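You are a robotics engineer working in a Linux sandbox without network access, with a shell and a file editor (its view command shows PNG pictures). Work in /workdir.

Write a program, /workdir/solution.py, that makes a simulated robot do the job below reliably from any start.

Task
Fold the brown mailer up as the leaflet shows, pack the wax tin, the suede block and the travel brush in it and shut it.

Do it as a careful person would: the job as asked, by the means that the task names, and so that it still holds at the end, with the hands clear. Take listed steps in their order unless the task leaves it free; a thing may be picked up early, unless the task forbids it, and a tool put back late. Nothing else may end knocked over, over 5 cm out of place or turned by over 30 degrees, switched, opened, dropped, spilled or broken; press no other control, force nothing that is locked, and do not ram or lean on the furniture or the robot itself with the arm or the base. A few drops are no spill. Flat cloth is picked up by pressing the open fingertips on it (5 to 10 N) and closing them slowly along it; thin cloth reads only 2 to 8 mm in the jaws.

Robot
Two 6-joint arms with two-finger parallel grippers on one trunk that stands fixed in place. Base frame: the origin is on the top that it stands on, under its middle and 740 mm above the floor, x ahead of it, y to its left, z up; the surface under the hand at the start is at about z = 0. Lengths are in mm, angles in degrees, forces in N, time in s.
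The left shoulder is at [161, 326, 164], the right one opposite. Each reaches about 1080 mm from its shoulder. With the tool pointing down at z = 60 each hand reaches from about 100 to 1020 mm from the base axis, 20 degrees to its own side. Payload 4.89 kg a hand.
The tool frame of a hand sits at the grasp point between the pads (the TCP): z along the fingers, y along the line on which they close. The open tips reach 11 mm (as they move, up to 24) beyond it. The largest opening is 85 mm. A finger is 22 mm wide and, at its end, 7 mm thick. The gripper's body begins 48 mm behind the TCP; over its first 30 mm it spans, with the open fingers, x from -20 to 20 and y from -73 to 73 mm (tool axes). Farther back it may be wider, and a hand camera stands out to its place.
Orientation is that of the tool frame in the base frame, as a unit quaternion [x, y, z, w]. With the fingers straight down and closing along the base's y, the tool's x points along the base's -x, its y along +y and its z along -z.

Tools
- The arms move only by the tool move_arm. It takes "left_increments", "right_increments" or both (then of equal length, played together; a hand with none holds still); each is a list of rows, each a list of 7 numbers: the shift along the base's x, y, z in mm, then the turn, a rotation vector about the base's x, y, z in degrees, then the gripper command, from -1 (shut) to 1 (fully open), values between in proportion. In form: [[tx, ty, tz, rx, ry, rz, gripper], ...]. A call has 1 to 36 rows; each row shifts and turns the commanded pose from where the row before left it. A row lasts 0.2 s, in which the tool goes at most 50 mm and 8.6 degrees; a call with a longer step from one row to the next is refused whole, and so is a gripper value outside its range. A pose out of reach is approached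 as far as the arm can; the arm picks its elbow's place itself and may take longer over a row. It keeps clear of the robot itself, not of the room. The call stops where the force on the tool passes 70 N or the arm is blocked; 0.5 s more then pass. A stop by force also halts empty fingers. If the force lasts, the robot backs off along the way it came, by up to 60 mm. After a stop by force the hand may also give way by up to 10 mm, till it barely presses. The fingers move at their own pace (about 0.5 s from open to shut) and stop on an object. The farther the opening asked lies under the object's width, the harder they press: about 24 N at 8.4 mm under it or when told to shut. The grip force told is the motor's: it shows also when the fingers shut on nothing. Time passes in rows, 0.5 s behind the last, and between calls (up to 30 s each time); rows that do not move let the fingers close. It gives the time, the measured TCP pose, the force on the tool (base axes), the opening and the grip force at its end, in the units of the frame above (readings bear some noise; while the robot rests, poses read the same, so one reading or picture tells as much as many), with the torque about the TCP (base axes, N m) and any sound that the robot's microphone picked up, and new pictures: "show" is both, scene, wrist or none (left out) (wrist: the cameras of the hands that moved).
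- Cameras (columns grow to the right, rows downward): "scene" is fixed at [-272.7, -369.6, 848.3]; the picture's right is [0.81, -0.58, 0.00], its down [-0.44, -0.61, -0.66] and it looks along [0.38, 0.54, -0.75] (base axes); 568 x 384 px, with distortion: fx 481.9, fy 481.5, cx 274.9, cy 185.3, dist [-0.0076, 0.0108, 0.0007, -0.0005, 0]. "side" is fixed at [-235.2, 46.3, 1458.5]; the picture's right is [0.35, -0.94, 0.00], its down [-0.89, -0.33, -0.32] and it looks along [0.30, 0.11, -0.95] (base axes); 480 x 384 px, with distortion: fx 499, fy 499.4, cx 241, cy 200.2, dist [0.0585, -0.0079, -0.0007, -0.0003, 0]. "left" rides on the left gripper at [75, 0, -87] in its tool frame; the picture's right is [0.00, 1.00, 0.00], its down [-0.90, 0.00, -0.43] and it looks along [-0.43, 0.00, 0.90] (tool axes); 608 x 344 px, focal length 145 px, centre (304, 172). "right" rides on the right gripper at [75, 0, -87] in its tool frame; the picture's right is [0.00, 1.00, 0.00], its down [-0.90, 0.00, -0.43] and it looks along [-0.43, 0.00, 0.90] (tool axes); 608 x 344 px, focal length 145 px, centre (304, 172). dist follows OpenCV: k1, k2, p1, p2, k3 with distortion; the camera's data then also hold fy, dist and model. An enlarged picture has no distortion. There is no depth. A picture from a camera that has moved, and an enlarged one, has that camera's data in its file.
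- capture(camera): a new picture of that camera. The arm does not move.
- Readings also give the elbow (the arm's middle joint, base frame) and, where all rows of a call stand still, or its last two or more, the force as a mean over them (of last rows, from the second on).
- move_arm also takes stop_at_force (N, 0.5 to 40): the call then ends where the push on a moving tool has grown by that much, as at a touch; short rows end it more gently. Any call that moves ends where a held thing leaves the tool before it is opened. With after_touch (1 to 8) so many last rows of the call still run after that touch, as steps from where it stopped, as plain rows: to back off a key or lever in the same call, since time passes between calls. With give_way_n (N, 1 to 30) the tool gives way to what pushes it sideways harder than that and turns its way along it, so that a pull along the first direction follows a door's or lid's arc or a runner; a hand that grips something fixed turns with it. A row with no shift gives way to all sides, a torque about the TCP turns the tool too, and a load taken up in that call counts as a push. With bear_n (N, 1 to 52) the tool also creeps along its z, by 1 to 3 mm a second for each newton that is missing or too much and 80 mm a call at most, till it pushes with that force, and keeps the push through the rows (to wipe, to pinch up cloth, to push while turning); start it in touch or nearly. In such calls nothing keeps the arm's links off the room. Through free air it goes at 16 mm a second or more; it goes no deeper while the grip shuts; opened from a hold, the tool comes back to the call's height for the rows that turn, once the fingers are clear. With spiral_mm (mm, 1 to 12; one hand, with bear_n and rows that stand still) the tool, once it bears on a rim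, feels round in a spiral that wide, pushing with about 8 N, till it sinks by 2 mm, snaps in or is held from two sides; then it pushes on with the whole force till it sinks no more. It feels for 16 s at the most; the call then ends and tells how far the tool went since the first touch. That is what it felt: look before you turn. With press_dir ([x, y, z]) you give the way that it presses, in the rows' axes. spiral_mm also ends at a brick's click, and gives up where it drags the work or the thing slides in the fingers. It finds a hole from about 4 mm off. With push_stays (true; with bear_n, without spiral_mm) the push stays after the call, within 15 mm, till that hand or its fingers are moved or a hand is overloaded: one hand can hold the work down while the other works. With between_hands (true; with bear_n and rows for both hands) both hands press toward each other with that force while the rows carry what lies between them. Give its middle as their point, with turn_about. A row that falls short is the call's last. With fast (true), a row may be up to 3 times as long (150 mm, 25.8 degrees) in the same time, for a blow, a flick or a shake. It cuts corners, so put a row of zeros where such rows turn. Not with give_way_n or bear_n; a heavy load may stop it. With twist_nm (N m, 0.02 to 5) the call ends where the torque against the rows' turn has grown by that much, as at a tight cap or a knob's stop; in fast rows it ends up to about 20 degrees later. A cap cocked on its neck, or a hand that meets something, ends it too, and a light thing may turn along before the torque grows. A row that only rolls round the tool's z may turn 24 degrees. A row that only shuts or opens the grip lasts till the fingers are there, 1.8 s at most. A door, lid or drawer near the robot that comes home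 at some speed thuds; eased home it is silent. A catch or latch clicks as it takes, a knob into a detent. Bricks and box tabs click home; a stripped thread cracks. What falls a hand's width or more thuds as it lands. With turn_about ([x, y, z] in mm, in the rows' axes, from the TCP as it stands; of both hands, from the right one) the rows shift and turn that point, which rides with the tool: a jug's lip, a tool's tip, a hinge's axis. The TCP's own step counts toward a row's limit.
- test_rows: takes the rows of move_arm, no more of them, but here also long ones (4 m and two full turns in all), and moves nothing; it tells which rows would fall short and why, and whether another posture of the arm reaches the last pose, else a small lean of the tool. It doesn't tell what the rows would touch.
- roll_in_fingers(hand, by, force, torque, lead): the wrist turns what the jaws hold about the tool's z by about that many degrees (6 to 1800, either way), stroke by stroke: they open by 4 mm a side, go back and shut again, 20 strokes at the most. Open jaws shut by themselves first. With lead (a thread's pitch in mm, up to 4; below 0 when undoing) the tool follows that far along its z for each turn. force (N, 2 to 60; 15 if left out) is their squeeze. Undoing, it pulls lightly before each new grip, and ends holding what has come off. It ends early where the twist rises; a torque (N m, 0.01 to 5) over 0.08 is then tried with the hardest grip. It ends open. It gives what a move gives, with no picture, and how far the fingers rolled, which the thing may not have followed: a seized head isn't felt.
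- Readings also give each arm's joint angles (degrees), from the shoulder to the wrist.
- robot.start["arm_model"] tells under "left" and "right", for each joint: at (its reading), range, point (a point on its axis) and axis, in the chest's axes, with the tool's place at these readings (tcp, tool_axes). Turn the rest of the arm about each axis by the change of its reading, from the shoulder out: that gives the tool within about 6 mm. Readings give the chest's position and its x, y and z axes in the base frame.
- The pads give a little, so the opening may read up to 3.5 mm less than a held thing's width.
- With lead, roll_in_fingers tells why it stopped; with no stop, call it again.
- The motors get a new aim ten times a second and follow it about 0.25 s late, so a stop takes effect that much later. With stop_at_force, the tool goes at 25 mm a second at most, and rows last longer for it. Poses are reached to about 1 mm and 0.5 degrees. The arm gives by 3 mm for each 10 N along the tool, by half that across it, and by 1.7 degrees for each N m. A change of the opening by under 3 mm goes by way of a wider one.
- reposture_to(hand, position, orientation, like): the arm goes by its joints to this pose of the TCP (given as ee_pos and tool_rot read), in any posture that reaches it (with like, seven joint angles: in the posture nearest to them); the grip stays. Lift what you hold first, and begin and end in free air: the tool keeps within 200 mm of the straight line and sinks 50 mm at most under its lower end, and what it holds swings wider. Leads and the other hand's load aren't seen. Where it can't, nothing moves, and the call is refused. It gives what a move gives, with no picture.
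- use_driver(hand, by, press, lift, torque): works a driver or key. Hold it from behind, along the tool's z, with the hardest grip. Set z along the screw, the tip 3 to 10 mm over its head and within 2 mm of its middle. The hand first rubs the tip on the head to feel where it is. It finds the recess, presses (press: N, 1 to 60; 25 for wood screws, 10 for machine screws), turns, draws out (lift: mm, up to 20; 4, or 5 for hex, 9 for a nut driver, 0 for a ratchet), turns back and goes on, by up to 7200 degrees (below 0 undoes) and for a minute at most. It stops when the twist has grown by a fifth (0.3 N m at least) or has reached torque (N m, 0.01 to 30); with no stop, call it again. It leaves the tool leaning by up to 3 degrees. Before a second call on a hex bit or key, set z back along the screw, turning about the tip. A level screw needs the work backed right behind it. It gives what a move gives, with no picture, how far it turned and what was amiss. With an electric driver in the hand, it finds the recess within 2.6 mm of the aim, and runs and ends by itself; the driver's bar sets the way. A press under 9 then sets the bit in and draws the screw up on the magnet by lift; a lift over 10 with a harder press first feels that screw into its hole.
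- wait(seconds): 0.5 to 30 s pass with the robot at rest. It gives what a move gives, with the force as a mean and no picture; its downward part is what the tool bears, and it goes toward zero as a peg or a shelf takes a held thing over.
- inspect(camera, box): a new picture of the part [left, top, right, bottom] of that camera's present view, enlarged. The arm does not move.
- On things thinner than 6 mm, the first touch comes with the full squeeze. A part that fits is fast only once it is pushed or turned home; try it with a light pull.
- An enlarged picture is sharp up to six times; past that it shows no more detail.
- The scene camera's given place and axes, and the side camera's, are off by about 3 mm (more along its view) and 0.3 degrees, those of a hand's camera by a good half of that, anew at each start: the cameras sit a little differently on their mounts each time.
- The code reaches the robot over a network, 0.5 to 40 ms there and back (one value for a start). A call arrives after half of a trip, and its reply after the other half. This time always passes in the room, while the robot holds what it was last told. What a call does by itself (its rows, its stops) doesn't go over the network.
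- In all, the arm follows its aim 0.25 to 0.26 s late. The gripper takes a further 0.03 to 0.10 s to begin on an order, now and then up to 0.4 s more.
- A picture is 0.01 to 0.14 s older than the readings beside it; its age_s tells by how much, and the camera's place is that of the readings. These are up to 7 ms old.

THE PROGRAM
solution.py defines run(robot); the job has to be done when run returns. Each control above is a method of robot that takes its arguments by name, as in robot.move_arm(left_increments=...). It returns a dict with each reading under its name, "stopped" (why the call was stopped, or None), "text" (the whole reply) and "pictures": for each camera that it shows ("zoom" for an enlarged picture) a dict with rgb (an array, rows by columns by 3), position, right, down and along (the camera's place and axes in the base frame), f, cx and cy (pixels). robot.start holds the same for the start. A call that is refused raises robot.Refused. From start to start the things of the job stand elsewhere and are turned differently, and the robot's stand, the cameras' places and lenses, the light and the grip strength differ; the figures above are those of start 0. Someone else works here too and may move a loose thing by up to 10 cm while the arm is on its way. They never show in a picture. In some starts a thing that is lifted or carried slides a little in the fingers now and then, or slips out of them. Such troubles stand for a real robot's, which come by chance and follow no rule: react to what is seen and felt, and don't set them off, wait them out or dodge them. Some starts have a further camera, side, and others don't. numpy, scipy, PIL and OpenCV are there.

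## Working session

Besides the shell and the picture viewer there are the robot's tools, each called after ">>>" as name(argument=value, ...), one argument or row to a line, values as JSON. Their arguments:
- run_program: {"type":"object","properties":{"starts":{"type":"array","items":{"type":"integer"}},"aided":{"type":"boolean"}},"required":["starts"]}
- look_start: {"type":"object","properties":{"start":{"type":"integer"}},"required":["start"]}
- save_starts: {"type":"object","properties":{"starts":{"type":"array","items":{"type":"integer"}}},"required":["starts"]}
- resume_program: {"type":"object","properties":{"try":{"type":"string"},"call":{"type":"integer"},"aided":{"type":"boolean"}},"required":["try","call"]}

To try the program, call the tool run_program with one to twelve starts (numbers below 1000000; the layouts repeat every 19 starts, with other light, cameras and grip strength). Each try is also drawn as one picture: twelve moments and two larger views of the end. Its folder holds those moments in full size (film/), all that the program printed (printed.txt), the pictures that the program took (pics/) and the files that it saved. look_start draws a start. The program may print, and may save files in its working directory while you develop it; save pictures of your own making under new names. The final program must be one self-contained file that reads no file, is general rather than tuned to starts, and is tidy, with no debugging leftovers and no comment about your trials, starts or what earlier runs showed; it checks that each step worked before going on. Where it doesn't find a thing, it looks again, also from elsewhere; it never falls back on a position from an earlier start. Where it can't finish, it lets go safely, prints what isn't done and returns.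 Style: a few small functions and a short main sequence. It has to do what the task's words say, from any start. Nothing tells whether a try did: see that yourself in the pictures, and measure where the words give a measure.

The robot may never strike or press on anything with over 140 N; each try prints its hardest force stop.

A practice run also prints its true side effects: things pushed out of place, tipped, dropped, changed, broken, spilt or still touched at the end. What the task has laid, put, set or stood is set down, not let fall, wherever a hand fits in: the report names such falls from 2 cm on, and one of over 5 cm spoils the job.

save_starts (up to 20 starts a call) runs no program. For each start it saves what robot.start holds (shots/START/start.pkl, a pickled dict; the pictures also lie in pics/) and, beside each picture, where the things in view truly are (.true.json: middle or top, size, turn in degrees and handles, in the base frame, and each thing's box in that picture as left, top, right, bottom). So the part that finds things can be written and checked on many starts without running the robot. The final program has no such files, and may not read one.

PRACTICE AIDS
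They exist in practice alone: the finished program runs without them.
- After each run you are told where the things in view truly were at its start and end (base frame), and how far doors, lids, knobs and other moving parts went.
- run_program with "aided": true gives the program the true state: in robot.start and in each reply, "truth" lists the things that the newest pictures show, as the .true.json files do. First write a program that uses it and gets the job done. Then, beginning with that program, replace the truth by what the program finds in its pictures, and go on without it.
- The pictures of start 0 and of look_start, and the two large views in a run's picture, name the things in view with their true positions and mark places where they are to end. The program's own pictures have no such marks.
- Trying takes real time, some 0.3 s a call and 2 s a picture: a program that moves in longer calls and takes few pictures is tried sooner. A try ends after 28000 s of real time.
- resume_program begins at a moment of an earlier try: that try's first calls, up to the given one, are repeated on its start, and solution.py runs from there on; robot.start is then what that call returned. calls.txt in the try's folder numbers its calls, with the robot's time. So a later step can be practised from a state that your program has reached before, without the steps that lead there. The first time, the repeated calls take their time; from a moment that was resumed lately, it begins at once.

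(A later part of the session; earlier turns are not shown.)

View /tmp/packed_068.png

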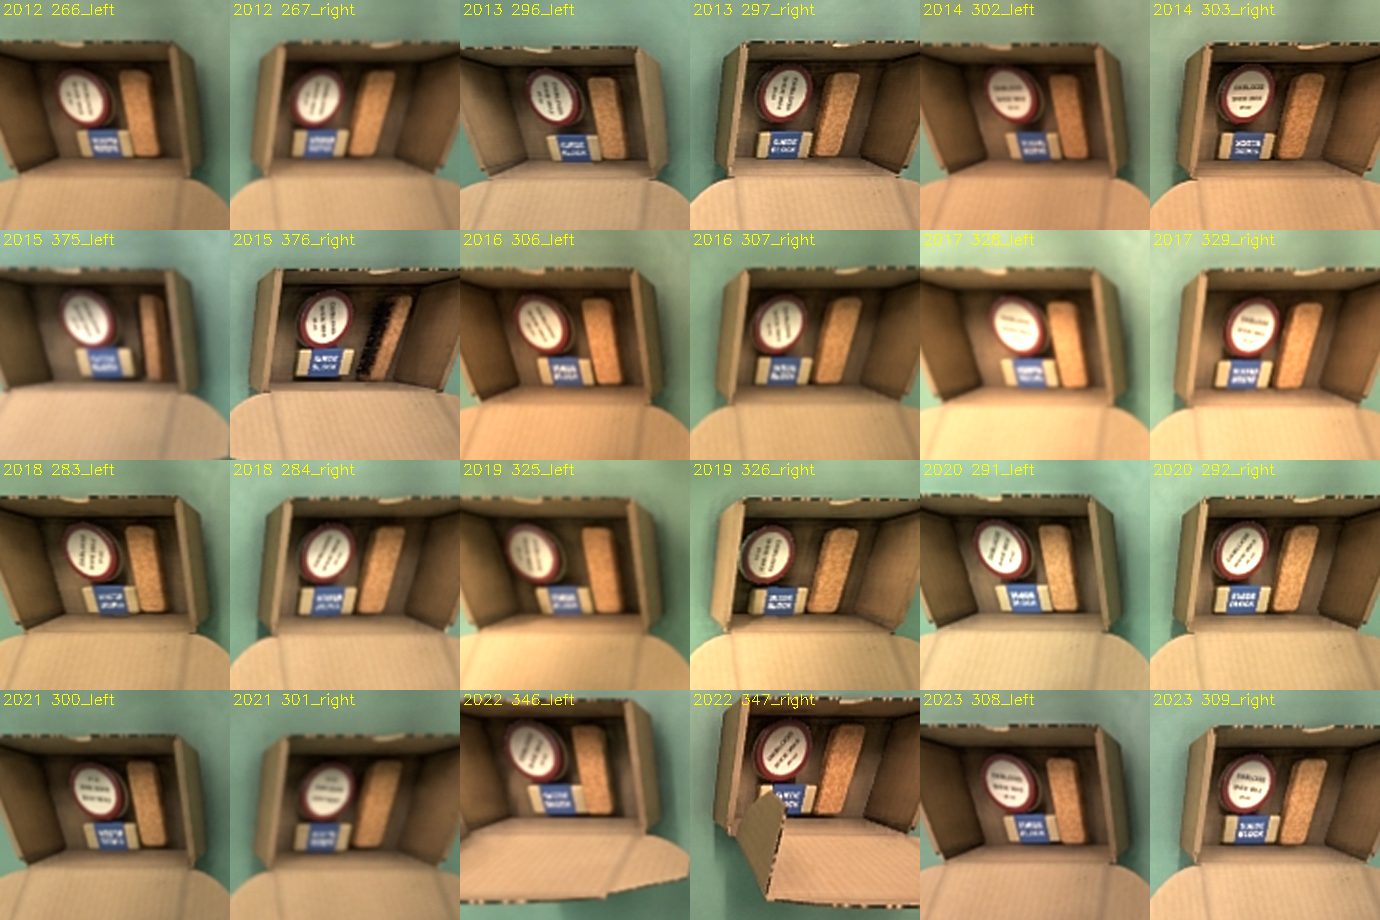

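```bash
cd /workdir && cat > exp/strip.py <<'E'
import sys,glob,os,cv2,numpy as np
d=sys.argv[1]; lo,hi=int(sys.argv[2]),int(sys.argv[3]); tiles=[]
for p in sorted(glob.glob(f'runs/{d}/pics/*.png')):
    n=int(os.path.basename(p)[:3])
    if lo<=n<=hi:
        t=cv2.imread(p)[20:260,164:444].copy(); t=np.clip(t*1.4,0,255).astype(np.uint8)
        cv2.putText(t,os.path.basename(p)[:-4],(2,14),0,0.5,(0,255,255),1); tiles.append(t)
while len(tiles)%5: tiles.append(tiles[0]*0)
cv2.imwrite(sys.argv[4],np.vstack([np.hstack(tiles[i:i+5]) for i in range(0,len(tiles),5)]))
E
python3 exp/strip.py 068_start2015 327 371 /tmp/s2015.png; python3 exp/strip.py 068_start2022 330 420 /tmp/s2022.png; cat src/d_pack.py
```

```text
# ---- Moving and packing the items ----

Grasp = namedtuple("Grasp", "hand way width lean")
SKIM = 16


def grasp_way(item, pose, width, lean):
    """The hand as it holds an item on the table, its jaws closing along the pose's yaw. Leaning, it grips as deep as it can."""
    height = 1.5 + FINGER * abs(unit(lean)[1]) if lean else item.size[2] - 12
    return opened(Way(vec(*pose[:2], height), spin(z=pose[2]) * down(-90, 0, lean), width - 10), 0)


def grasps(item, pose, lean, crosswise):
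    hand, round_one = (1 if pose[1] < 0 else -1), item.size[0] == item.size[1]
    return [Grasp(hand, grasp_way(item, pose + (0, 0, twist), item.size[across], lean), item.size[across], lean)
            for across in crosswise for twist in range(90 * across, 360, 30 if round_one else 180)]


def opened(way, opening):
    """The same pose of the hand with its jaws opened, which draws the fingertips back."""
    return along(way, tip_reach(opening) - tip_reach(way.opening), opening=opening)


def held_pose(item, grasp, way):
    """Where an item lies when the hand that holds it stands at that waypoint."""
    return vec(*way.tip[:2], bearing(way.turn.apply([0, 1, 0])) + 90 * (grasp.width != item.size[0]))


def grasp_room(grasp, obstacles):
    jaws, fingers = grasp.way.turn.apply([[0, grasp.width / 2 + 16, 0], [0, 0, 40]])
    tips = balls(*((grasp.way.tip + side * jaws, grasp.way.tip + side * jaws - fingers, 8) for side in (-1, 1)))
    return min(gap(tips, obstacles) + 15, gap(tips, arm_shape(grasp.hand, grasp.way)[0]) - 36,
               *(room(grasp.hand, above(grasp.way, z), obstacles) for z in (0, 70)))


def holds(arms, hand):
    return arms.read(hand, "opening") > 11


def pick(arms, eyes, name, grasp):
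    """Looks at an item twice from just above, and lifts it if it lies still and the grasp suits it. Tells whether it is in the jaws."""
    hand, expected, obstacles = grasp.hand, eyes.items[name], eyes.obstacles(name)
    stand_by(arms, -hand)
    arms.go(hand, *route(arms, hand, arms.from_base(above(opened(grasp.way, 85), 50)), 190))
    if not eyes.relocate(name, eyes.picture(hand), expected):
        return False
    shift, turn = eyes.items[name][:2] - expected[:2], wrap(eyes.items[name][2] - expected[2], 180)
    way = grasp.way._replace(tip=grasp.way.tip + (*shift, 0), turn=spin(z=turn) * grasp.way.turn)
    if np.linalg.norm(shift) > 18 or abs(turn) > 18 or grasp_room(grasp._replace(way=way), obstacles) < min(8, grasp_room(grasp, obstacles) - 4):
        return False
    way, wide = arms.from_base(way), grasp.width + (8 if in_box(eyes, name) else 26)
    arms.go(hand, above(opened(way, wide), 28))
    again = eyes.close_look(name, eyes.picture(hand), eyes.items[name])
    if again is not None and np.linalg.norm((again - eyes.items[name])[:2]) > 10:
        eyes.items[name] = again
        return False
    arms.trust_reading(hand)
    arms.go(hand, opened(way, wide)._replace(pace=10), *pause(0.4), Way(None, opening=0), *pause(0.4))
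    if arms.read(hand, "opening") > grasp.width + 7:
        raise Failed(f"the jaws do not close on the {name}")
    arms.go(hand, above(way, SKIM, pace=8))
    return holds(arms, hand)


def lower(arms, hand, goal):
    """Lowers a held item until it touches. If it lands high up, on a wall, it is tried nearer to the mailer's middle."""
    hover = arms.at(hand).tip[2]
    for nudge in (0, 8, 16):
        way = goal._replace(tip=goal.tip - vec(*nudge * unit(bearing(goal.tip)), 0))
        arms.trust_reading(hand)
        arms.go(hand, level_with(way, hover - 2))
        arms.go(hand, above(way, -7, pace=4.5), stop_at_force=4)
        if arms.at(hand).tip[2] < way.tip[2] + 28 or not holds(arms, hand):
            return way
        arms.go(hand, level_with(way, hover))
    raise Failed("something is in the way")


def carry(arms, eyes, name, hand, goal):
    """Carries the held item low over a place. It enters the box from the side, well clear of the lid."""
    entering = np.linalg.norm(goal.tip[:2]) < 100 < np.linalg.norm(arms.at(hand).tip[:2])
    for way in [goal._replace(tip=vec(147 * hand, 8, goal.tip[2]))] * int(entering) + [goal]:
        if holds(arms, hand):
            arms.go(hand, *route(arms, hand, way, 90, eyes.obstacles(name), goal.tip[2] + SKIM))


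def set_down(arms, eyes, name, grasp, goal):
    """Sets the held item down at a place and sees where it lies; it may have been lost on the way."""
    hand, item = grasp.hand, ITEMS[name]
    carry(arms, eyes, name, hand, goal)
    goal = lower(arms, hand, goal) if holds(arms, hand) else goal
    if not holds(arms, hand):
        return eyes.search(name)
    free, place = arms.read(hand, "opening") + 8.5, arms.to_base(goal)
    arms.go(hand, Way(None, opening=free), *pause(0.4), above(opened(goal, free), 75, pace=25))
    pictures = [eyes.picture(h) for h in (hand, -hand)]
    eyes.follow(pictures=pictures)
    eyes.items[name] = held_pose(item, grasp, place)
    with suppress(GivenUp):
        eyes.relocate(name, pictures[0], place.tip)


def transfer(arms, eyes, name, grasp, place):
    """Tries once to bring an item to a place. If the arm gets stuck, later plans shun that grasp."""
    try:
        if pick(arms, eyes, name, grasp):
            set_down(arms, eyes, name, grasp, arms.from_base(place))
    except Failed:
        eyes.shunned.append(grasp.way.turn)
        let_go(arms)
        eyes.look_over({})


def handle(arms, eyes, name, plan):
    """Moves an item for as long as plan(eyes, name) gives a grasp and a place for it."""
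    for _ in range(10):
        move = plan(eyes, name)
        if move is None:
            eyes.shunned.clear()
            return
        transfer(arms, eyes, name, *move)
    raise GivenUp(f"the {name} could not be moved")


def best_grasp(eyes, name, pose, lean, crosswise):
    """The room at the roomiest grasp with that lean, and that grasp."""
    def room_of(grasp):
        return min(grasp_room(grasp, obstacles), 45) - 100 * any((grasp.way.turn * turn.inv()).magnitude() < 0.6 for turn in eyes.shunned)

    obstacles = eyes.obstacles(name)
    return max(((room_of(grasp), grasp) for grasp in grasps(ITEMS[name], pose, lean, crosswise)), key=lambda pair: pair[0])


def free_spots(eyes, name, hand, taken):
    """Places for an item on that hand's side and outside the taken part of the table, the handiest first."""
    table = eyes.table
    free = (table.clearance(taken) > ITEMS[name].size[0] / 2 + 8) & (table.clearance(~table.bare) > 42) & eyes.apart(name, table, 100)
    spots = [xy for xy in table.xy[::4, ::4][free[::4, ::4]] if 100 < xy[0] < 480 and hand * xy[1] < 0]
    return sorted(spots, key=lambda xy: np.linalg.norm(xy - (300, -230 * hand)) + np.interp(np.linalg.norm(xy - pan_axis(hand)), (130, 200, 305), (700, 210, 0)))[:40]


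def setting_aside(eyes, name, taken):
    """A grasp of an item and a free place for it; if possible one from which it can go straight into the box."""
    def room_of(move):
        grasp, way = move
        space = grasp_room(grasp._replace(way=way), obstacles)
        return space if space < 12 else min(space, max(12, best_grasp(eyes, name, held_pose(item, grasp, way), item.lean, [item.across])[0]))

    item, obstacles = ITEMS[name], eyes.obstacles(name)
    # An item that is taken a little askew turns into line as the jaws close.
    picks = [best_grasp(eyes, name, eyes.items[name] + (0, 0, askew), lean, {item.across, True})
             for askew in (0, -15, 15) for lean in (0, -20, 20, -32, 32, -42, 42, -50, 50)]
    picks = [grasp for space, grasp in picks if space >= min(20, max(pair[0] for pair in picks))]
    moves = [(grasp, grasp_way(item, (*xy, twist), grasp.width, grasp.lean))
             for xy in free_spots(eyes, name, picks[0].hand, taken) for grasp in picks[:3] for twist in range(0, 360, 45)]
    if not moves:
        raise GivenUp(f"there is no free place for the {name}")
    return roomiest(moves, room_of, 20)


def footprint(table, shapes, margin):
    """The part of the table that the mailer covers in these shapes, with room for the hands round it."""
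    hulls = [cv2.convexHull(np.float32(np.vstack(folded(shape, CORNERS))[:, :2]))[:, 0] for shape in shapes]
    return table.clearance(table.marked(hulls)) <= margin


def clear_away(arms, eyes, taken):
    """Sets aside the items that lie on a part of the table."""
    def plan(eyes, name):
        if (taken & (eyes.table.distance(eyes.items[name]) < ITEMS[name].size[0] / 2 - 5)).any():
            return setting_aside(eyes, name, taken)

    for name in ITEMS:
        handle(arms, eyes, name, plan)


def in_box(eyes, name):
    return (np.abs(spin(z=-eyes.pose()[2]).apply(eyes.items[name] - eyes.pose())[:2]) < (86, 52)).all()


def clear_of_flaps(eyes, name):
    """Whether an item in the box leaves room along the walls for the tuck flap and the wings."""
    x, y = placed(placed(ITEMS[name].outline, *eyes.items[name]) - eyes.pose()[:2], 0, 0, -eyes.pose()[2]).T
    return y.min() > -43 and np.abs(x).max() < 75


def place_in_box(eyes, item):
    xy = placed(np.array([item.place]), *eyes.pose())[0]
    return above(grasp_way(item, (*xy, eyes.pose()[2]), item.size[item.across], item.lean), CARD)


def packing(eyes, name):
    """The next move toward the box: straight in, or first to a place where the hand can take the item upright."""
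    if in_box(eyes, name):
        return None
    item = ITEMS[name]
    space, grasp = best_grasp(eyes, name, eyes.items[name], item.lean, [item.across])
    return (grasp, place_in_box(eyes, item)) if space >= 10 else setting_aside(eyes, name, footprint(eyes.table, [eyes.shape], 30))


def repacking(eyes, name):
    """The move that takes an item up inside the box and puts it right."""
    item, place = ITEMS[name], place_in_box(eyes, ITEMS[name])
    grasp = min(grasps(item, eyes.items[name], item.lean, [item.across]), key=lambda g: (g.way.turn * place.turn.inv()).magnitude())
    return grasp._replace(way=above(grasp.way, CARD)), place


def pack_item(arms, eyes, name):
    handle(arms, eyes, name, packing)
    for _ in range(2):
        if not clear_of_flaps(eyes, name):
            transfer(arms, eyes, name, *repacking(eyes, name))
            handle(arms, eyes, name, packing)
```

View /tmp/s2015.png

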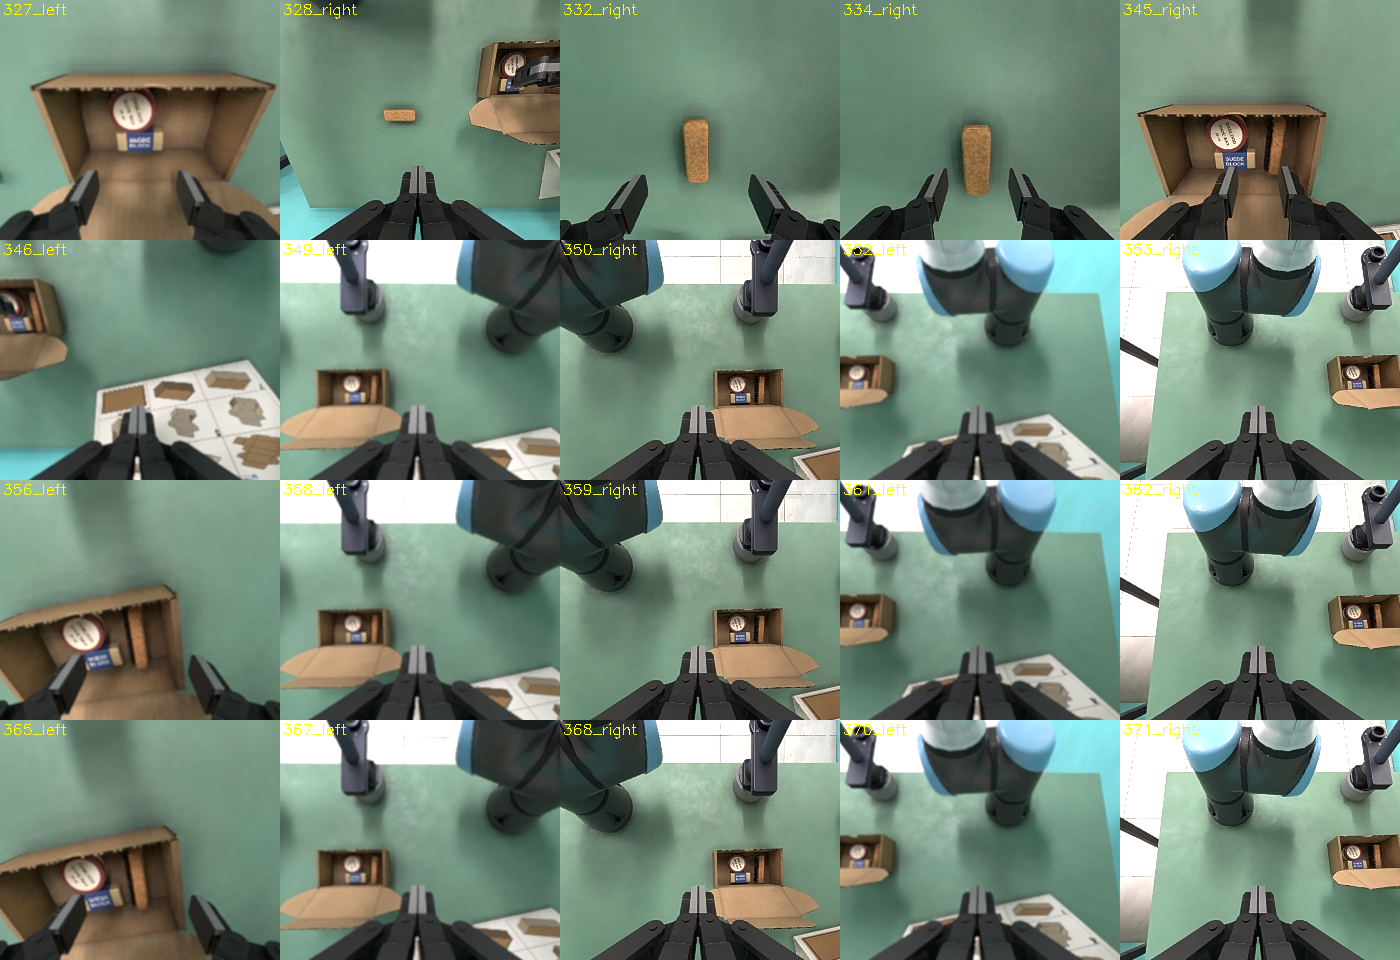

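View /tmp/s2022.png

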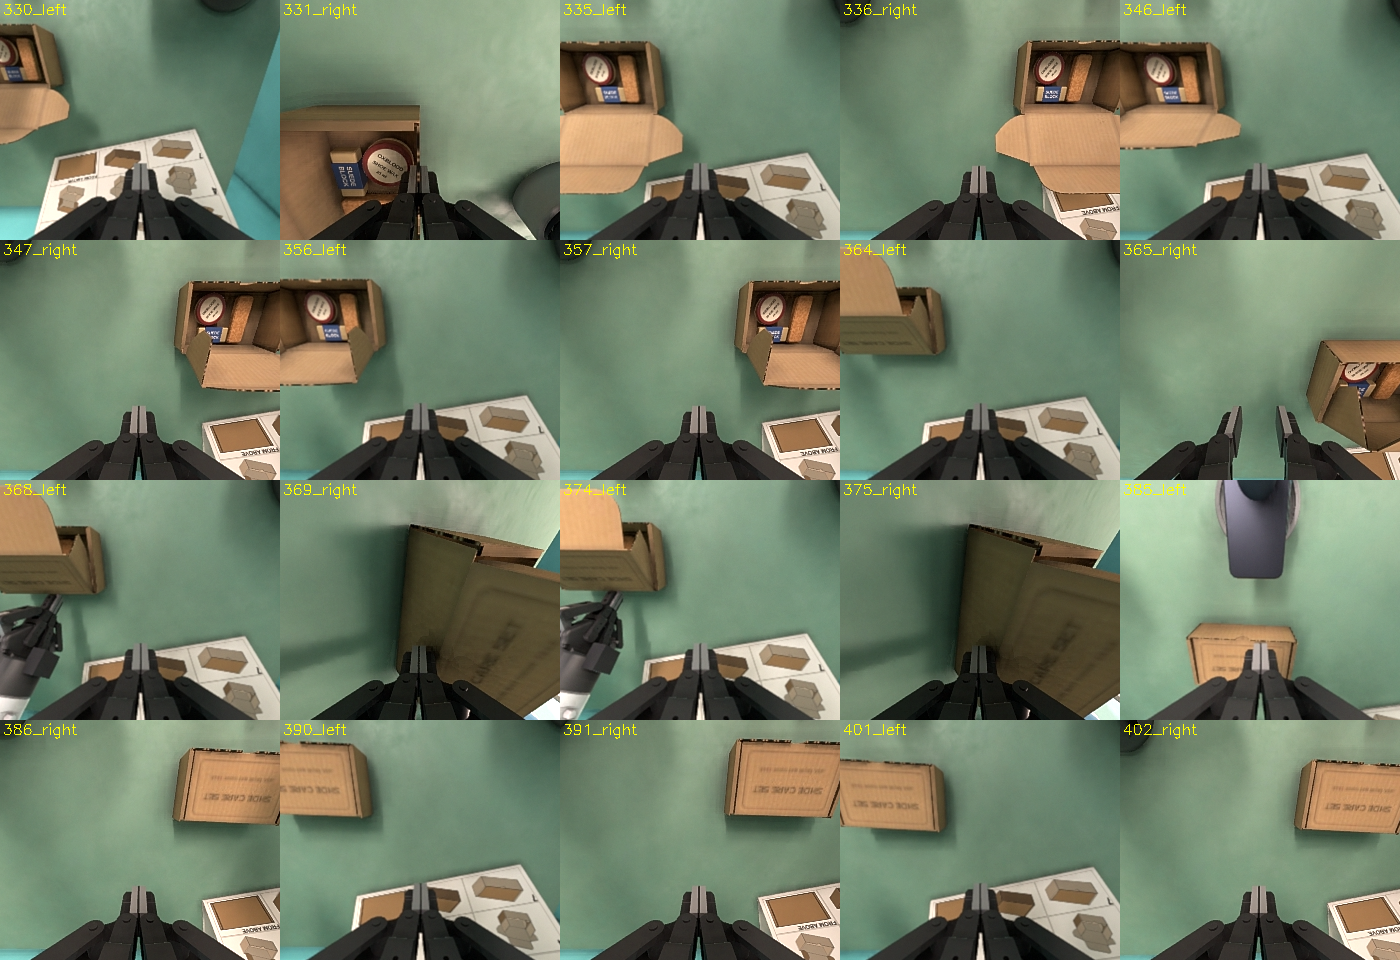

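>>> run_program(
  starts=[2024,2025,2026,2027,2028,2029,2030,2044,2046,2047,2048,2049],
)

```text
start 2024: the program ran to its end; ended at 604 s after 331 calls; force stops 0; side effects: none; picture: runs/069_start2024/film.png
truly, at the start (base frame, mm): brown mailer middle [200.0, 42.0, 1.0], turned -90.0 degrees; wax tin middle [120.0, -162.0, 9.0], turned -101.0 degrees; brown mailer inside top [204.0, 42.0, 2.0], turned -90.0 degrees; suede block middle [181.0, 374.0, 8.0], turned 127.0 degrees; travel brush middle [28.0, -180.0, 11.0], turned -127.0 degrees; mailer leaflet middle [475.0, 472.0, 133.0], turned -90.0 degrees; brown mailer left lid wing middle [358.0, 143.0, 1.0], turned to 0.0 degrees (shut 90.0, open 0.0); brown mailer tuck flap middle [433.0, 42.0, 1.0], turned to -0.0 degrees (shut 90.0, open 0.0); brown mailer left back ear middle [278.0, 147.0, 1.0], turned to 0.0 degrees (shut 90.0, open 0.0); brown mailer lid middle [358.0, 42.0, 1.0], turned to -0.0 degrees (shut 90.0, open 0.0); brown mailer right lid wing middle [358.0, -58.0, 1.0], turned to 0.0 degrees (shut 90.0, open 0.0); brown mailer left inner wall middle [200.0, 225.0, 1.0], turned to -0.0 degrees (shut 90.0, open 0.0); brown mailer left wall top middle [200.0, 193.0, 1.0], turned to -0.0 degrees (shut 90.0, open 0.0); brown mailer back wall middle [279.0, 42.0, 1.0], turned to -0.0 degrees (shut 90.0, open 0.0); brown mailer left outer wall middle [200.0, 159.0, 1.0], turned to -0.0 degrees (shut 90.0, open 0.0); brown mailer right back ear middle [277.0, -62.0, 1.0], turned to 0.0 degrees (shut 90.0, open 0.0)
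truly, at the end (base frame, mm): brown mailer middle [246.0, -10.0, 1.0], turned -89.0 degrees; wax tin middle [232.0, -37.0, 11.0], turned 77.0 degrees; brown mailer inside top [250.0, -10.0, 2.0], turned -89.0 degrees; suede block middle [280.0, -23.0, 10.0], turned -88.0 degrees; travel brush middle [250.0, 21.0, 13.0], turned 2.0 degrees; brown mailer right wall top middle [247.0, -93.0, 63.0], turned to 83.9 degrees (shut 90.0, open 0.0); brown mailer left wall top middle [245.0, 74.0, 63.0], turned to 85.8 degrees (shut 90.0, open 0.0); brown mailer right back ear middle [275.0, -93.0, 30.0], turned to 89.4 degrees (shut 90.0, open 0.0); brown mailer left back ear middle [273.0, 74.0, 30.0], turned to 89.4 degrees (shut 90.0, open 0.0); brown mailer right lid wing middle [249.0, -86.0, 39.0], turned to 92.3 degrees (shut 90.0, open 0.0); brown mailer left lid wing middle [247.0, 67.0, 39.0], turned to 92.8 degrees (shut 90.0, open 0.0); brown mailer right outer wall middle [247.0, -96.0, 32.0], turned to 89.6 degrees (shut 90.0, open 0.0); brown mailer right inner wall middle [247.0, -91.0, 33.0], turned to 95.4 degrees (shut 90.0, open 0.0); brown mailer left outer wall middle [245.0, 76.0, 32.0], turned to 89.6 degrees (shut 90.0, open 0.0); brown mailer left inner wall middle [245.0, 71.0, 33.0], turned to 93.6 degrees (shut 90.0, open 0.0); brown mailer right front ear middle [219.0, -94.0, 31.0], turned to 89.4 degrees (shut 90.0, open 0.0)
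truly, parts that move: brown mailer left lid wing turns from 90 (shut) to 0 (open) degrees: 0 at the start, 0 to 172 on the way, 92.8 at the end; brown mailer tuck flap turns from 90 (shut) to 0 (open) degrees: -0 at the start, -0 to 109.2 on the way, 87.9 at the end; brown mailer left back ear turns from 90 (shut) to 0 (open) degrees: 0 at the start, -27.2 to 145.9 on the way, 89.4 at the end; brown mailer lid turns from 90 (shut) to 0 (open) degrees: -0 at the start, -74.2 to 91.6 on the way, 91.6 at the end; brown mailer right lid wing turns from 90 (shut) to 0 (open) degrees: 0 at the start, 0 to 172 on the way, 92.3 at the end; brown mailer left inner wall turns from 90 (shut) to 0 (open) degrees: -0 at the start, -0.2 to 125.1 on the way, 93.6 at the end; brown mailer left wall top turns from 90 (shut) to 0 (open) degrees: -0 at the start, -0 to 88.3 on the way, 85.8 at the end; brown mailer back wall turns from 90 (shut) to 0 (open) degrees: -0 at the start, -0.1 to 149 on the way, 89.6 at the end
The mailer is folded, packed and shut.

start 2025: the program ran to its end; ended at 740 s after 397 calls; force stops 0; side effects: none; picture: runs/069_start2025/film.png
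truly, at the start (base frame, mm): brown mailer middle [222.0, -91.0, 1.0], turned 87.0 degrees; wax tin middle [122.0, 287.0, 9.0], turned 106.0 degrees; brown mailer inside top [218.0, -90.0, 2.0], turned 87.0 degrees; suede block middle [248.0, -439.0, 8.0], turned 70.0 degrees; travel brush middle [22.0, 124.0, 11.0], turned 173.0 degrees; brown mailer right front ear middle [305.0, 10.0, 1.0], turned to -0.0 degrees (shut 90.0, open 0.0); brown mailer front wall middle [301.0, -95.0, 1.0], turned to -0.0 degrees (shut 90.0, open 0.0); brown mailer left front ear middle [295.0, -199.0, 1.0], turned to -0.0 degrees (shut 90.0, open 0.0); brown mailer right wall top middle [230.0, 59.0, 1.0], turned to -0.0 degrees (shut 90.0, open 0.0); brown mailer right inner wall middle [231.0, 92.0, 1.0], turned to -0.0 degrees (shut 90.0, open 0.0); brown mailer right outer wall middle [228.0, 26.0, 1.0], turned to -0.0 degrees (shut 90.0, open 0.0); brown mailer left inner wall middle [213.0, -273.0, 1.0], turned to -0.0 degrees (shut 90.0, open 0.0)
truly, at the end (base frame, mm): brown mailer middle [257.0, -12.0, 1.0], turned -92.0 degrees; wax tin middle [238.0, -40.0, 11.0], turned 145.0 degrees; brown mailer inside top [261.0, -12.0, 2.0], turned -92.0 degrees; suede block middle [285.0, -26.0, 10.0], turned 88.0 degrees; travel brush middle [260.0, 19.0, 13.0], turned 1.0 degrees; brown mailer left wall top middle [260.0, 72.0, 63.0], turned to 86.8 degrees (shut 90.0, open 0.0); brown mailer right wall top middle [254.0, -96.0, 63.0], turned to 85.5 degrees (shut 90.0, open 0.0); brown mailer left back ear middle [287.0, 70.0, 30.0], turned to 89.4 degrees (shut 90.0, open 0.0); brown mailer right back ear middle [281.0, -97.0, 30.0], turned to 89.4 degrees (shut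 90.0, open 0.0); brown mailer left lid wing middle [260.0, 64.0, 38.0], turned to 92.4 degrees (shut 90.0, open 0.0); brown mailer left outer wall middle [260.0, 74.0, 32.0], turned to 89.6 degrees (shut 90.0, open 0.0); brown mailer right lid wing middle [255.0, -89.0, 38.0], turned to 92.3 degrees (shut 90.0, open 0.0); brown mailer left inner wall middle [260.0, 69.0, 33.0], turned to 92.6 degrees (shut 90.0, open 0.0); brown mailer right outer wall middle [254.0, -98.0, 32.0], turned to 89.6 degrees (shut 90.0, open 0.0); brown mailer right inner wall middle [254.0, -93.0, 33.0], turned to 93.9 degrees (shut 90.0, open 0.0); brown mailer left front ear middle [229.0, 73.0, 33.0], turned to 89.4 degrees (shut 90.0, open 0.0)
truly, parts that move: brown mailer right front ear turns from 90 (shut) to 0 (open) degrees: -0 at the start, -26.1 to 93.6 on the way, 89.4 at the end; brown mailer front wall turns from 90 (shut) to 0 (open) degrees: -0 at the start, -0 to 148.6 on the way, 83.2 at the end; brown mailer left front ear turns from 90 (shut) to 0 (open) degrees: -0 at the start, -26.1 to 94.4 on the way, 89.4 at the end; brown mailer right wall top turns from 90 (shut) to 0 (open) degrees: -0 at the start, -0 to 89.3 on the way, 85.5 at the end; brown mailer right inner wall turns from 90 (shut) to 0 (open) degrees: -0 at the start, -0.2 to 125.8 on the way, 93.9 at the end; brown mailer right outer wall turns from 90 (shut) to 0 (open) degrees: -0 at the start, -0 to 90.4 on the way, 89.6 at the end; brown mailer left inner wall turns from 90 (shut) to 0 (open) degrees: -0 at the start, -0 to 125.2 on the way, 92.6 at the end; brown mailer left outer wall turns from 90 (shut) to 0 (open) degrees: -0 at the start, -0 to 90.4 on the way, 89.6 at the end
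The mailer is folded, packed and shut.

start 2026: the program ran to its end; ended at 597 s after 312 calls; force stops 0; side effects: none; picture: runs/069_start2026/film.png
truly, at the start (base frame, mm): brown mailer middle [184.0, 44.0, 1.0], turned -92.0 degrees; wax tin middle [62.0, -213.0, 9.0], turned 104.0 degrees; brown mailer inside top [188.0, 43.0, 2.0], turned -92.0 degrees; suede block middle [199.0, 245.0, 10.0], turned 164.0 degrees; travel brush middle [187.0, -145.0, 13.0], turned 49.0 degrees; mailer leaflet middle [445.0, 458.0, 133.0], turned -94.0 degrees; brown mailer left lid wing middle [345.0, 139.0, 1.0], turned to 0.0 degrees (shut 90.0, open 0.0); brown mailer tuck flap middle [417.0, 36.0, 1.0], turned to -0.0 degrees (shut 90.0, open 0.0); brown mailer left back ear middle [265.0, 145.0, 1.0], turned to 0.0 degrees (shut 90.0, open 0.0); brown mailer lid middle [342.0, 38.0, 1.0], turned to -0.0 degrees (shut 90.0, open 0.0); brown mailer right lid wing middle [339.0, -62.0, 1.0], turned to 0.0 degrees (shut 90.0, open 0.0); brown mailer left inner wall middle [190.0, 226.0, 1.0], turned to -0.0 degrees (shut 90.0, open 0.0); brown mailer back wall middle [263.0, 41.0, 1.0], turned to -0.0 degrees (shut 90.0, open 0.0); brown mailer left wall top middle [189.0, 194.0, 1.0], turned to -0.0 degrees (shut 90.0, open 0.0)
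truly, at the end (base frame, mm): brown mailer middle [245.0, -16.0, 1.0], turned -88.0 degrees; wax tin middle [232.0, -39.0, 11.0], turned -152.0 degrees; brown mailer inside top [249.0, -16.0, 2.0], turned -88.0 degrees; suede block middle [278.0, -30.0, 10.0], turned 91.0 degrees; travel brush middle [249.0, 18.0, 13.0], turned 2.0 degrees; brown mailer left wall top middle [243.0, 68.0, 63.0], turned to 86.8 degrees (shut 90.0, open 0.0); brown mailer right wall top middle [247.0, -100.0, 63.0], turned to 84.5 degrees (shut 90.0, open 0.0); brown mailer left back ear middle [271.0, 68.0, 31.0], turned to 89.4 degrees (shut 90.0, open 0.0); brown mailer left lid wing middle [245.0, 60.0, 39.0], turned to 92.9 degrees (shut 90.0, open 0.0); brown mailer right back ear middle [275.0, -99.0, 31.0], turned to 89.4 degrees (shut 90.0, open 0.0); brown mailer right lid wing middle [249.0, -92.0, 39.0], turned to 92.7 degrees (shut 90.0, open 0.0); brown mailer left outer wall middle [243.0, 70.0, 32.0], turned to 89.6 degrees (shut 90.0, open 0.0); brown mailer left inner wall middle [243.0, 65.0, 33.0], turned to 92.5 degrees (shut 90.0, open 0.0); brown mailer right outer wall middle [247.0, -102.0, 32.0], turned to 89.6 degrees (shut 90.0, open 0.0); brown mailer right inner wall middle [247.0, -97.0, 33.0], turned to 94.8 degrees (shut 90.0, open 0.0); brown mailer left front ear middle [214.0, 67.0, 31.0], turned to 89.4 degrees (shut 90.0, open 0.0)
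truly, parts that move: brown mailer left lid wing turns from 90 (shut) to 0 (open) degrees: 0 at the start, 0 to 172 on the way, 92.9 at the end; brown mailer tuck flap turns from 90 (shut) to 0 (open) degrees: -0 at the start, -0 to 112 on the way, 87.4 at the end; brown mailer left back ear turns from 90 (shut) to 0 (open) degrees: 0 at the start, -27.7 to 147.2 on the way, 89.4 at the end; brown mailer lid turns from 90 (shut) to 0 (open) degrees: -0 at the start, -74.4 to 92.1 on the way, 92 at the end; brown mailer right lid wing turns from 90 (shut) to 0 (open) degrees: 0 at the start, 0 to 172 on the way, 92.7 at the end; brown mailer left inner wall turns from 90 (shut) to 0 (open) degrees: -0 at the start, -0 to 125.1 on the way, 92.5 at the end; brown mailer back wall turns from 90 (shut) to 0 (open) degrees: -0 at the start, -0.1 to 149.9 on the way, 89.3 at the end; brown mailer left wall top turns from 90 (shut) to 0 (open) degrees: -0 at the start, -0.2 to 89.3 on the way, 86.8 at the end
The mailer is folded, packed and shut.

start 2027: the program ran to its end; ended at 631 s after 338 calls; force stops 1, the hardest at 70 N; side effects: none; picture: runs/069_start2027/film.png
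truly, at the start (base frame, mm): brown mailer middle [153.0, -58.0, 1.0], turned -120.0 degrees; wax tin middle [310.0, -226.0, 11.0], turned 14.0 degrees; brown mailer inside top [156.0, -60.0, 2.0], turned -120.0 degrees; suede block middle [115.0, 152.0, 8.0], turned -87.0 degrees; travel brush middle [112.0, -213.0, 13.0], turned 33.0 degrees; brown mailer left lid wing middle [340.0, -51.0, 1.0], turned to 0.0 degrees (shut 90.0, open 0.0); brown mailer left back ear middle [273.0, -7.0, 1.0], turned to 0.0 degrees (shut 90.0, open 0.0); brown mailer lid middle [289.0, -138.0, 1.0], turned to -0.0 degrees (shut 90.0, open 0.0); brown mailer tuck flap middle [354.0, -176.0, 1.0], turned to -0.0 degrees (shut 90.0, open 0.0); brown mailer back wall middle [222.0, -98.0, 1.0], turned to -0.0 degrees (shut 90.0, open 0.0); brown mailer left wall top middle [229.0, 72.0, 1.0], turned to -0.0 degrees (shut 90.0, open 0.0); brown mailer left outer wall middle [212.0, 43.0, 1.0], turned to -0.0 degrees (shut 90.0, open 0.0); brown mailer left inner wall middle [245.0, 100.0, 1.0], turned to -0.0 degrees (shut 90.0, open 0.0); brown mailer right lid wing middle [239.0, -225.0, 1.0], turned to 0.0 degrees (shut 90.0, open 0.0); brown mailer right back ear middle [167.0, -187.0, 1.0], turned to -0.0 degrees (shut 90.0, open 0.0); brown mailer left front ear middle [139.0, 71.0, 1.0], turned to -0.0 degrees (shut 90.0, open 0.0)
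truly, at the end (base frame, mm): brown mailer middle [249.0, -30.0, 1.0], turned -91.0 degrees; wax tin middle [240.0, -59.0, 11.0], turned -78.0 degrees; brown mailer inside top [253.0, -30.0, 2.0], turned -91.0 degrees; suede block middle [282.0, -47.0, 10.0], turned 89.0 degrees; travel brush middle [252.0, 0.0, 13.0], turned -180.0 degrees; brown mailer right wall top middle [247.0, -113.0, 63.0], turned to 85.0 degrees (shut 90.0, open 0.0); brown mailer left wall top middle [250.0, 54.0, 63.0], turned to 83.8 degrees (shut 90.0, open 0.0); brown mailer right back ear middle [275.0, -114.0, 30.0], turned to 89.4 degrees (shut 90.0, open 0.0); brown mailer right lid wing middle [249.0, -106.0, 40.0], turned to 92.8 degrees (shut 90.0, open 0.0); brown mailer left back ear middle [278.0, 53.0, 31.0], turned to 89.4 degrees (shut 90.0, open 0.0); brown mailer left lid wing middle [252.0, 47.0, 40.0], turned to 92.6 degrees (shut 90.0, open 0.0); brown mailer right outer wall middle [247.0, -116.0, 32.0], turned to 89.6 degrees (shut 90.0, open 0.0); brown mailer right inner wall middle [247.0, -111.0, 33.0], turned to 94.3 degrees (shut 90.0, open 0.0); brown mailer left outer wall middle [250.0, 56.0, 32.0], turned to 89.6 degrees (shut 90.0, open 0.0); brown mailer left inner wall middle [250.0, 51.0, 33.0], turned to 95.5 degrees (shut 90.0, open 0.0); brown mailer right front ear middle [219.0, -113.0, 31.0], turned to 89.4 degrees (shut 90.0, open 0.0)
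truly, parts that move: brown mailer left lid wing turns from 90 (shut) to 0 (open) degrees: 0 at the start, 0 to 172 on the way, 92.6 at the end; brown mailer left back ear turns from 90 (shut) to 0 (open) degrees: 0 at the start, -27.7 to 149.3 on the way, 89.4 at the end; brown mailer lid turns from 90 (shut) to 0 (open) degrees: -0 at the start, -76.6 to 90.9 on the way, 90.9 at the end; brown mailer tuck flap turns from 90 (shut) to 0 (open) degrees: -0 at the start, -0 to 107 on the way, 88.5 at the end; brown mailer back wall turns from 90 (shut) to 0 (open) degrees: -0 at the start, -0.1 to 149.6 on the way, 89.4 at the end; brown mailer left wall top turns from 90 (shut) to 0 (open) degrees: -0 at the start, -0 to 87.9 on the way, 83.8 at the end; brown mailer left outer wall turns from 90 (shut) to 0 (open) degrees: -0 at the start, -0 to 90.4 on the way, 89.6 at the end; brown mailer left inner wall turns from 90 (shut) to 0 (open) degrees: -0 at the start, -0.2 to 125.5 on the way, 95.5 at the end
The mailer is folded, packed and shut.

start 2028: the program ran to its end; ended at 712 s after 388 calls; force stops 0; side effects: none; picture: runs/069_start2028/film.png
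truly, at the start (base frame, mm): brown mailer middle [154.0, -6.0, 1.0], turned 109.0 degrees; wax tin middle [117.0, 281.0, 9.0], turned -142.0 degrees; brown mailer inside top [150.0, -7.0, 2.0], turned 109.0 degrees; suede block middle [189.0, -296.0, 8.0], turned 42.0 degrees; travel brush middle [212.0, 389.0, 11.0], turned 12.0 degrees
truly, at the end (base frame, mm): brown mailer middle [254.0, -12.0, 1.0], turned -91.0 degrees; wax tin middle [242.0, -36.0, 11.0], turned -125.0 degrees; brown mailer inside top [258.0, -12.0, 2.0], turned -91.0 degrees; suede block middle [281.0, -27.0, 10.0], turned -82.0 degrees; brown mailer left wall top middle [256.0, 72.0, 63.0], turned to 88.1 degrees (shut 90.0, open 0.0); brown mailer right wall top middle [252.0, -96.0, 63.0], turned to 89.8 degrees (shut 90.0, open 0.0); brown mailer left back ear middle [283.0, 71.0, 30.0], turned to 89.4 degrees (shut 90.0, open 0.0); brown mailer right back ear middle [278.0, -96.0, 30.0], turned to 89.4 degrees (shut 90.0, open 0.0); brown mailer left lid wing middle [256.0, 64.0, 38.0], turned to 92.6 degrees (shut 90.0, open 0.0); brown mailer right lid wing middle [252.0, -89.0, 38.0], turned to 92.5 degrees (shut 90.0, open 0.0); brown mailer left outer wall middle [256.0, 74.0, 32.0], turned to 89.6 degrees (shut 90.0, open 0.0); brown mailer left inner wall middle [256.0, 69.0, 33.0], turned to 91.3 degrees (shut 90.0, open 0.0); brown mailer right outer wall middle [251.0, -98.0, 32.0], turned to 89.6 degrees (shut 90.0, open 0.0); brown mailer right inner wall middle [252.0, -93.0, 33.0], turned to 89.5 degrees (shut 90.0, open 0.0); brown mailer left front ear middle [228.0, 72.0, 31.0], turned to 89.4 degrees (shut 90.0, open 0.0); brown mailer right front ear middle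 [223.0, -95.0, 31.0], turned to 89.4 degrees (shut 90.0, open 0.0)
truly, parts that move: brown mailer left front ear turns from 90 (shut) to 0 (open) degrees: -0 at the start, -27.7 to 92 on the way, 89.4 at the end; brown mailer left inner wall turns from 90 (shut) to 0 (open) degrees: -0 at the start, -0 to 125.3 on the way, 91.3 at the end; brown mailer left wall top turns from 90 (shut) to 0 (open) degrees: -0 at the start, -0 to 90.4 on the way, 88.1 at the end; brown mailer right front ear turns from 90 (shut) to 0 (open) degrees: -0 at the start, -27.7 to 93.6 on the way, 89.4 at the end; brown mailer left outer wall turns from 90 (shut) to 0 (open) degrees: -0 at the start, -0 to 90.4 on the way, 89.6 at the end; brown mailer front wall turns from 90 (shut) to 0 (open) degrees: 0 at the start, 0 to 149.5 on the way, 88.1 at the end; brown mailer right outer wall turns from 90 (shut) to 0 (open) degrees: -0 at the start, -0 to 90.4 on the way, 89.6 at the end; brown mailer left back ear turns from 90 (shut) to 0 (open) degrees: 0 at the start, -20.7 to 149.5 on the way, 89.4 at the end
The mailer is folded, packed and shut.

start 2029: the program ran to its end; ended at 712 s after 381 calls; force stops 0; side effects: none; picture: runs/069_start2029/film.png
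truly, at the start (base frame, mm): brown mailer middle [102.0, -136.0, 1.0], turned 89.0 degrees; wax tin middle [225.0, 109.0, 9.0], turned -31.0 degrees; brown mailer inside top [98.0, -136.0, 2.0], turned 89.0 degrees; suede block middle [264.0, -401.0, 8.0], turned -141.0 degrees; travel brush middle [34.0, 151.0, 11.0], turned -175.0 degrees; brown mailer right front ear middle [181.0, -32.0, 1.0], turned to -0.0 degrees (shut 90.0, open 0.0); brown mailer front wall middle [181.0, -137.0, 1.0], turned to 0.0 degrees (shut 90.0, open 0.0); brown mailer left front ear middle [179.0, -241.0, 1.0], turned to -0.0 degrees (shut 90.0, open 0.0); brown mailer right outer wall middle [103.0, -19.0, 1.0], turned to -0.0 degrees (shut 90.0, open 0.0); brown mailer right wall top middle [104.0, 14.0, 1.0], turned to -0.0 degrees (shut 90.0, open 0.0); brown mailer right inner wall middle [104.0, 47.0, 1.0], turned to -0.0 degrees (shut 90.0, open 0.0)
truly, at the end (base frame, mm): brown mailer middle [245.0, -20.0, 1.0], turned -91.0 degrees; wax tin middle [232.0, -45.0, 11.0], turned 163.0 degrees; brown mailer inside top [249.0, -20.0, 2.0], turned -91.0 degrees; suede block middle [279.0, -37.0, 10.0], turned -91.0 degrees; travel brush middle [250.0, 10.0, 13.0], turned -2.0 degrees; brown mailer left wall top middle [246.0, 64.0, 63.0], turned to 86.0 degrees (shut 90.0, open 0.0); brown mailer right wall top middle [244.0, -104.0, 63.0], turned to 86.0 degrees (shut 90.0, open 0.0); brown mailer left back ear middle [273.0, 63.0, 30.0], turned to 89.4 degrees (shut 90.0, open 0.0); brown mailer right back ear middle [271.0, -104.0, 30.0], turned to 89.4 degrees (shut 90.0, open 0.0); brown mailer left lid wing middle [246.0, 56.0, 38.0], turned to 92.7 degrees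 (shut 90.0, open 0.0); brown mailer right lid wing middle [245.0, -97.0, 38.0], turned to 92.3 degrees (shut 90.0, open 0.0); brown mailer left outer wall middle [246.0, 66.0, 32.0], turned to 89.6 degrees (shut 90.0, open 0.0); brown mailer right outer wall middle [244.0, -106.0, 32.0], turned to 89.6 degrees (shut 90.0, open 0.0); brown mailer left inner wall middle [246.0, 61.0, 33.0], turned to 93.3 degrees (shut 90.0, open 0.0); brown mailer right inner wall middle [244.0, -101.0, 33.0], turned to 93.4 degrees (shut 90.0, open 0.0); brown mailer left front ear middle [218.0, 64.0, 31.0], turned to 89.4 degrees (shut 90.0, open 0.0)
truly, parts that move: brown mailer right front ear turns from 90 (shut) to 0 (open) degrees: -0 at the start, -27.7 to 93.5 on the way, 89.4 at the end; brown mailer front wall turns from 90 (shut) to 0 (open) degrees: 0 at the start, 0 to 149.7 on the way, 88.2 at the end; brown mailer left front ear turns from 90 (shut) to 0 (open) degrees: -0 at the start, -27.7 to 94.1 on the way, 89.4 at the end; brown mailer right outer wall turns from 90 (shut) to 0 (open) degrees: -0 at the start, -0 to 90.4 on the way, 89.6 at the end; brown mailer right wall top turns from 90 (shut) to 0 (open) degrees: -0 at the start, -0 to 88.4 on the way, 86 at the end; brown mailer right inner wall turns from 90 (shut) to 0 (open) degrees: -0 at the start, -0.1 to 125.1 on the way, 93.4 at the end; brown mailer left outer wall turns from 90 (shut) to 0 (open) degrees: -0 at the start, -0 to 90.4 on the way, 89.6 at the end; brown mailer left wall top turns from 90 (shut) to 0 (open) degrees: -0 at the start, -0 to 88.7 on the way, 86 at the end
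The mailer is folded, packed and shut.
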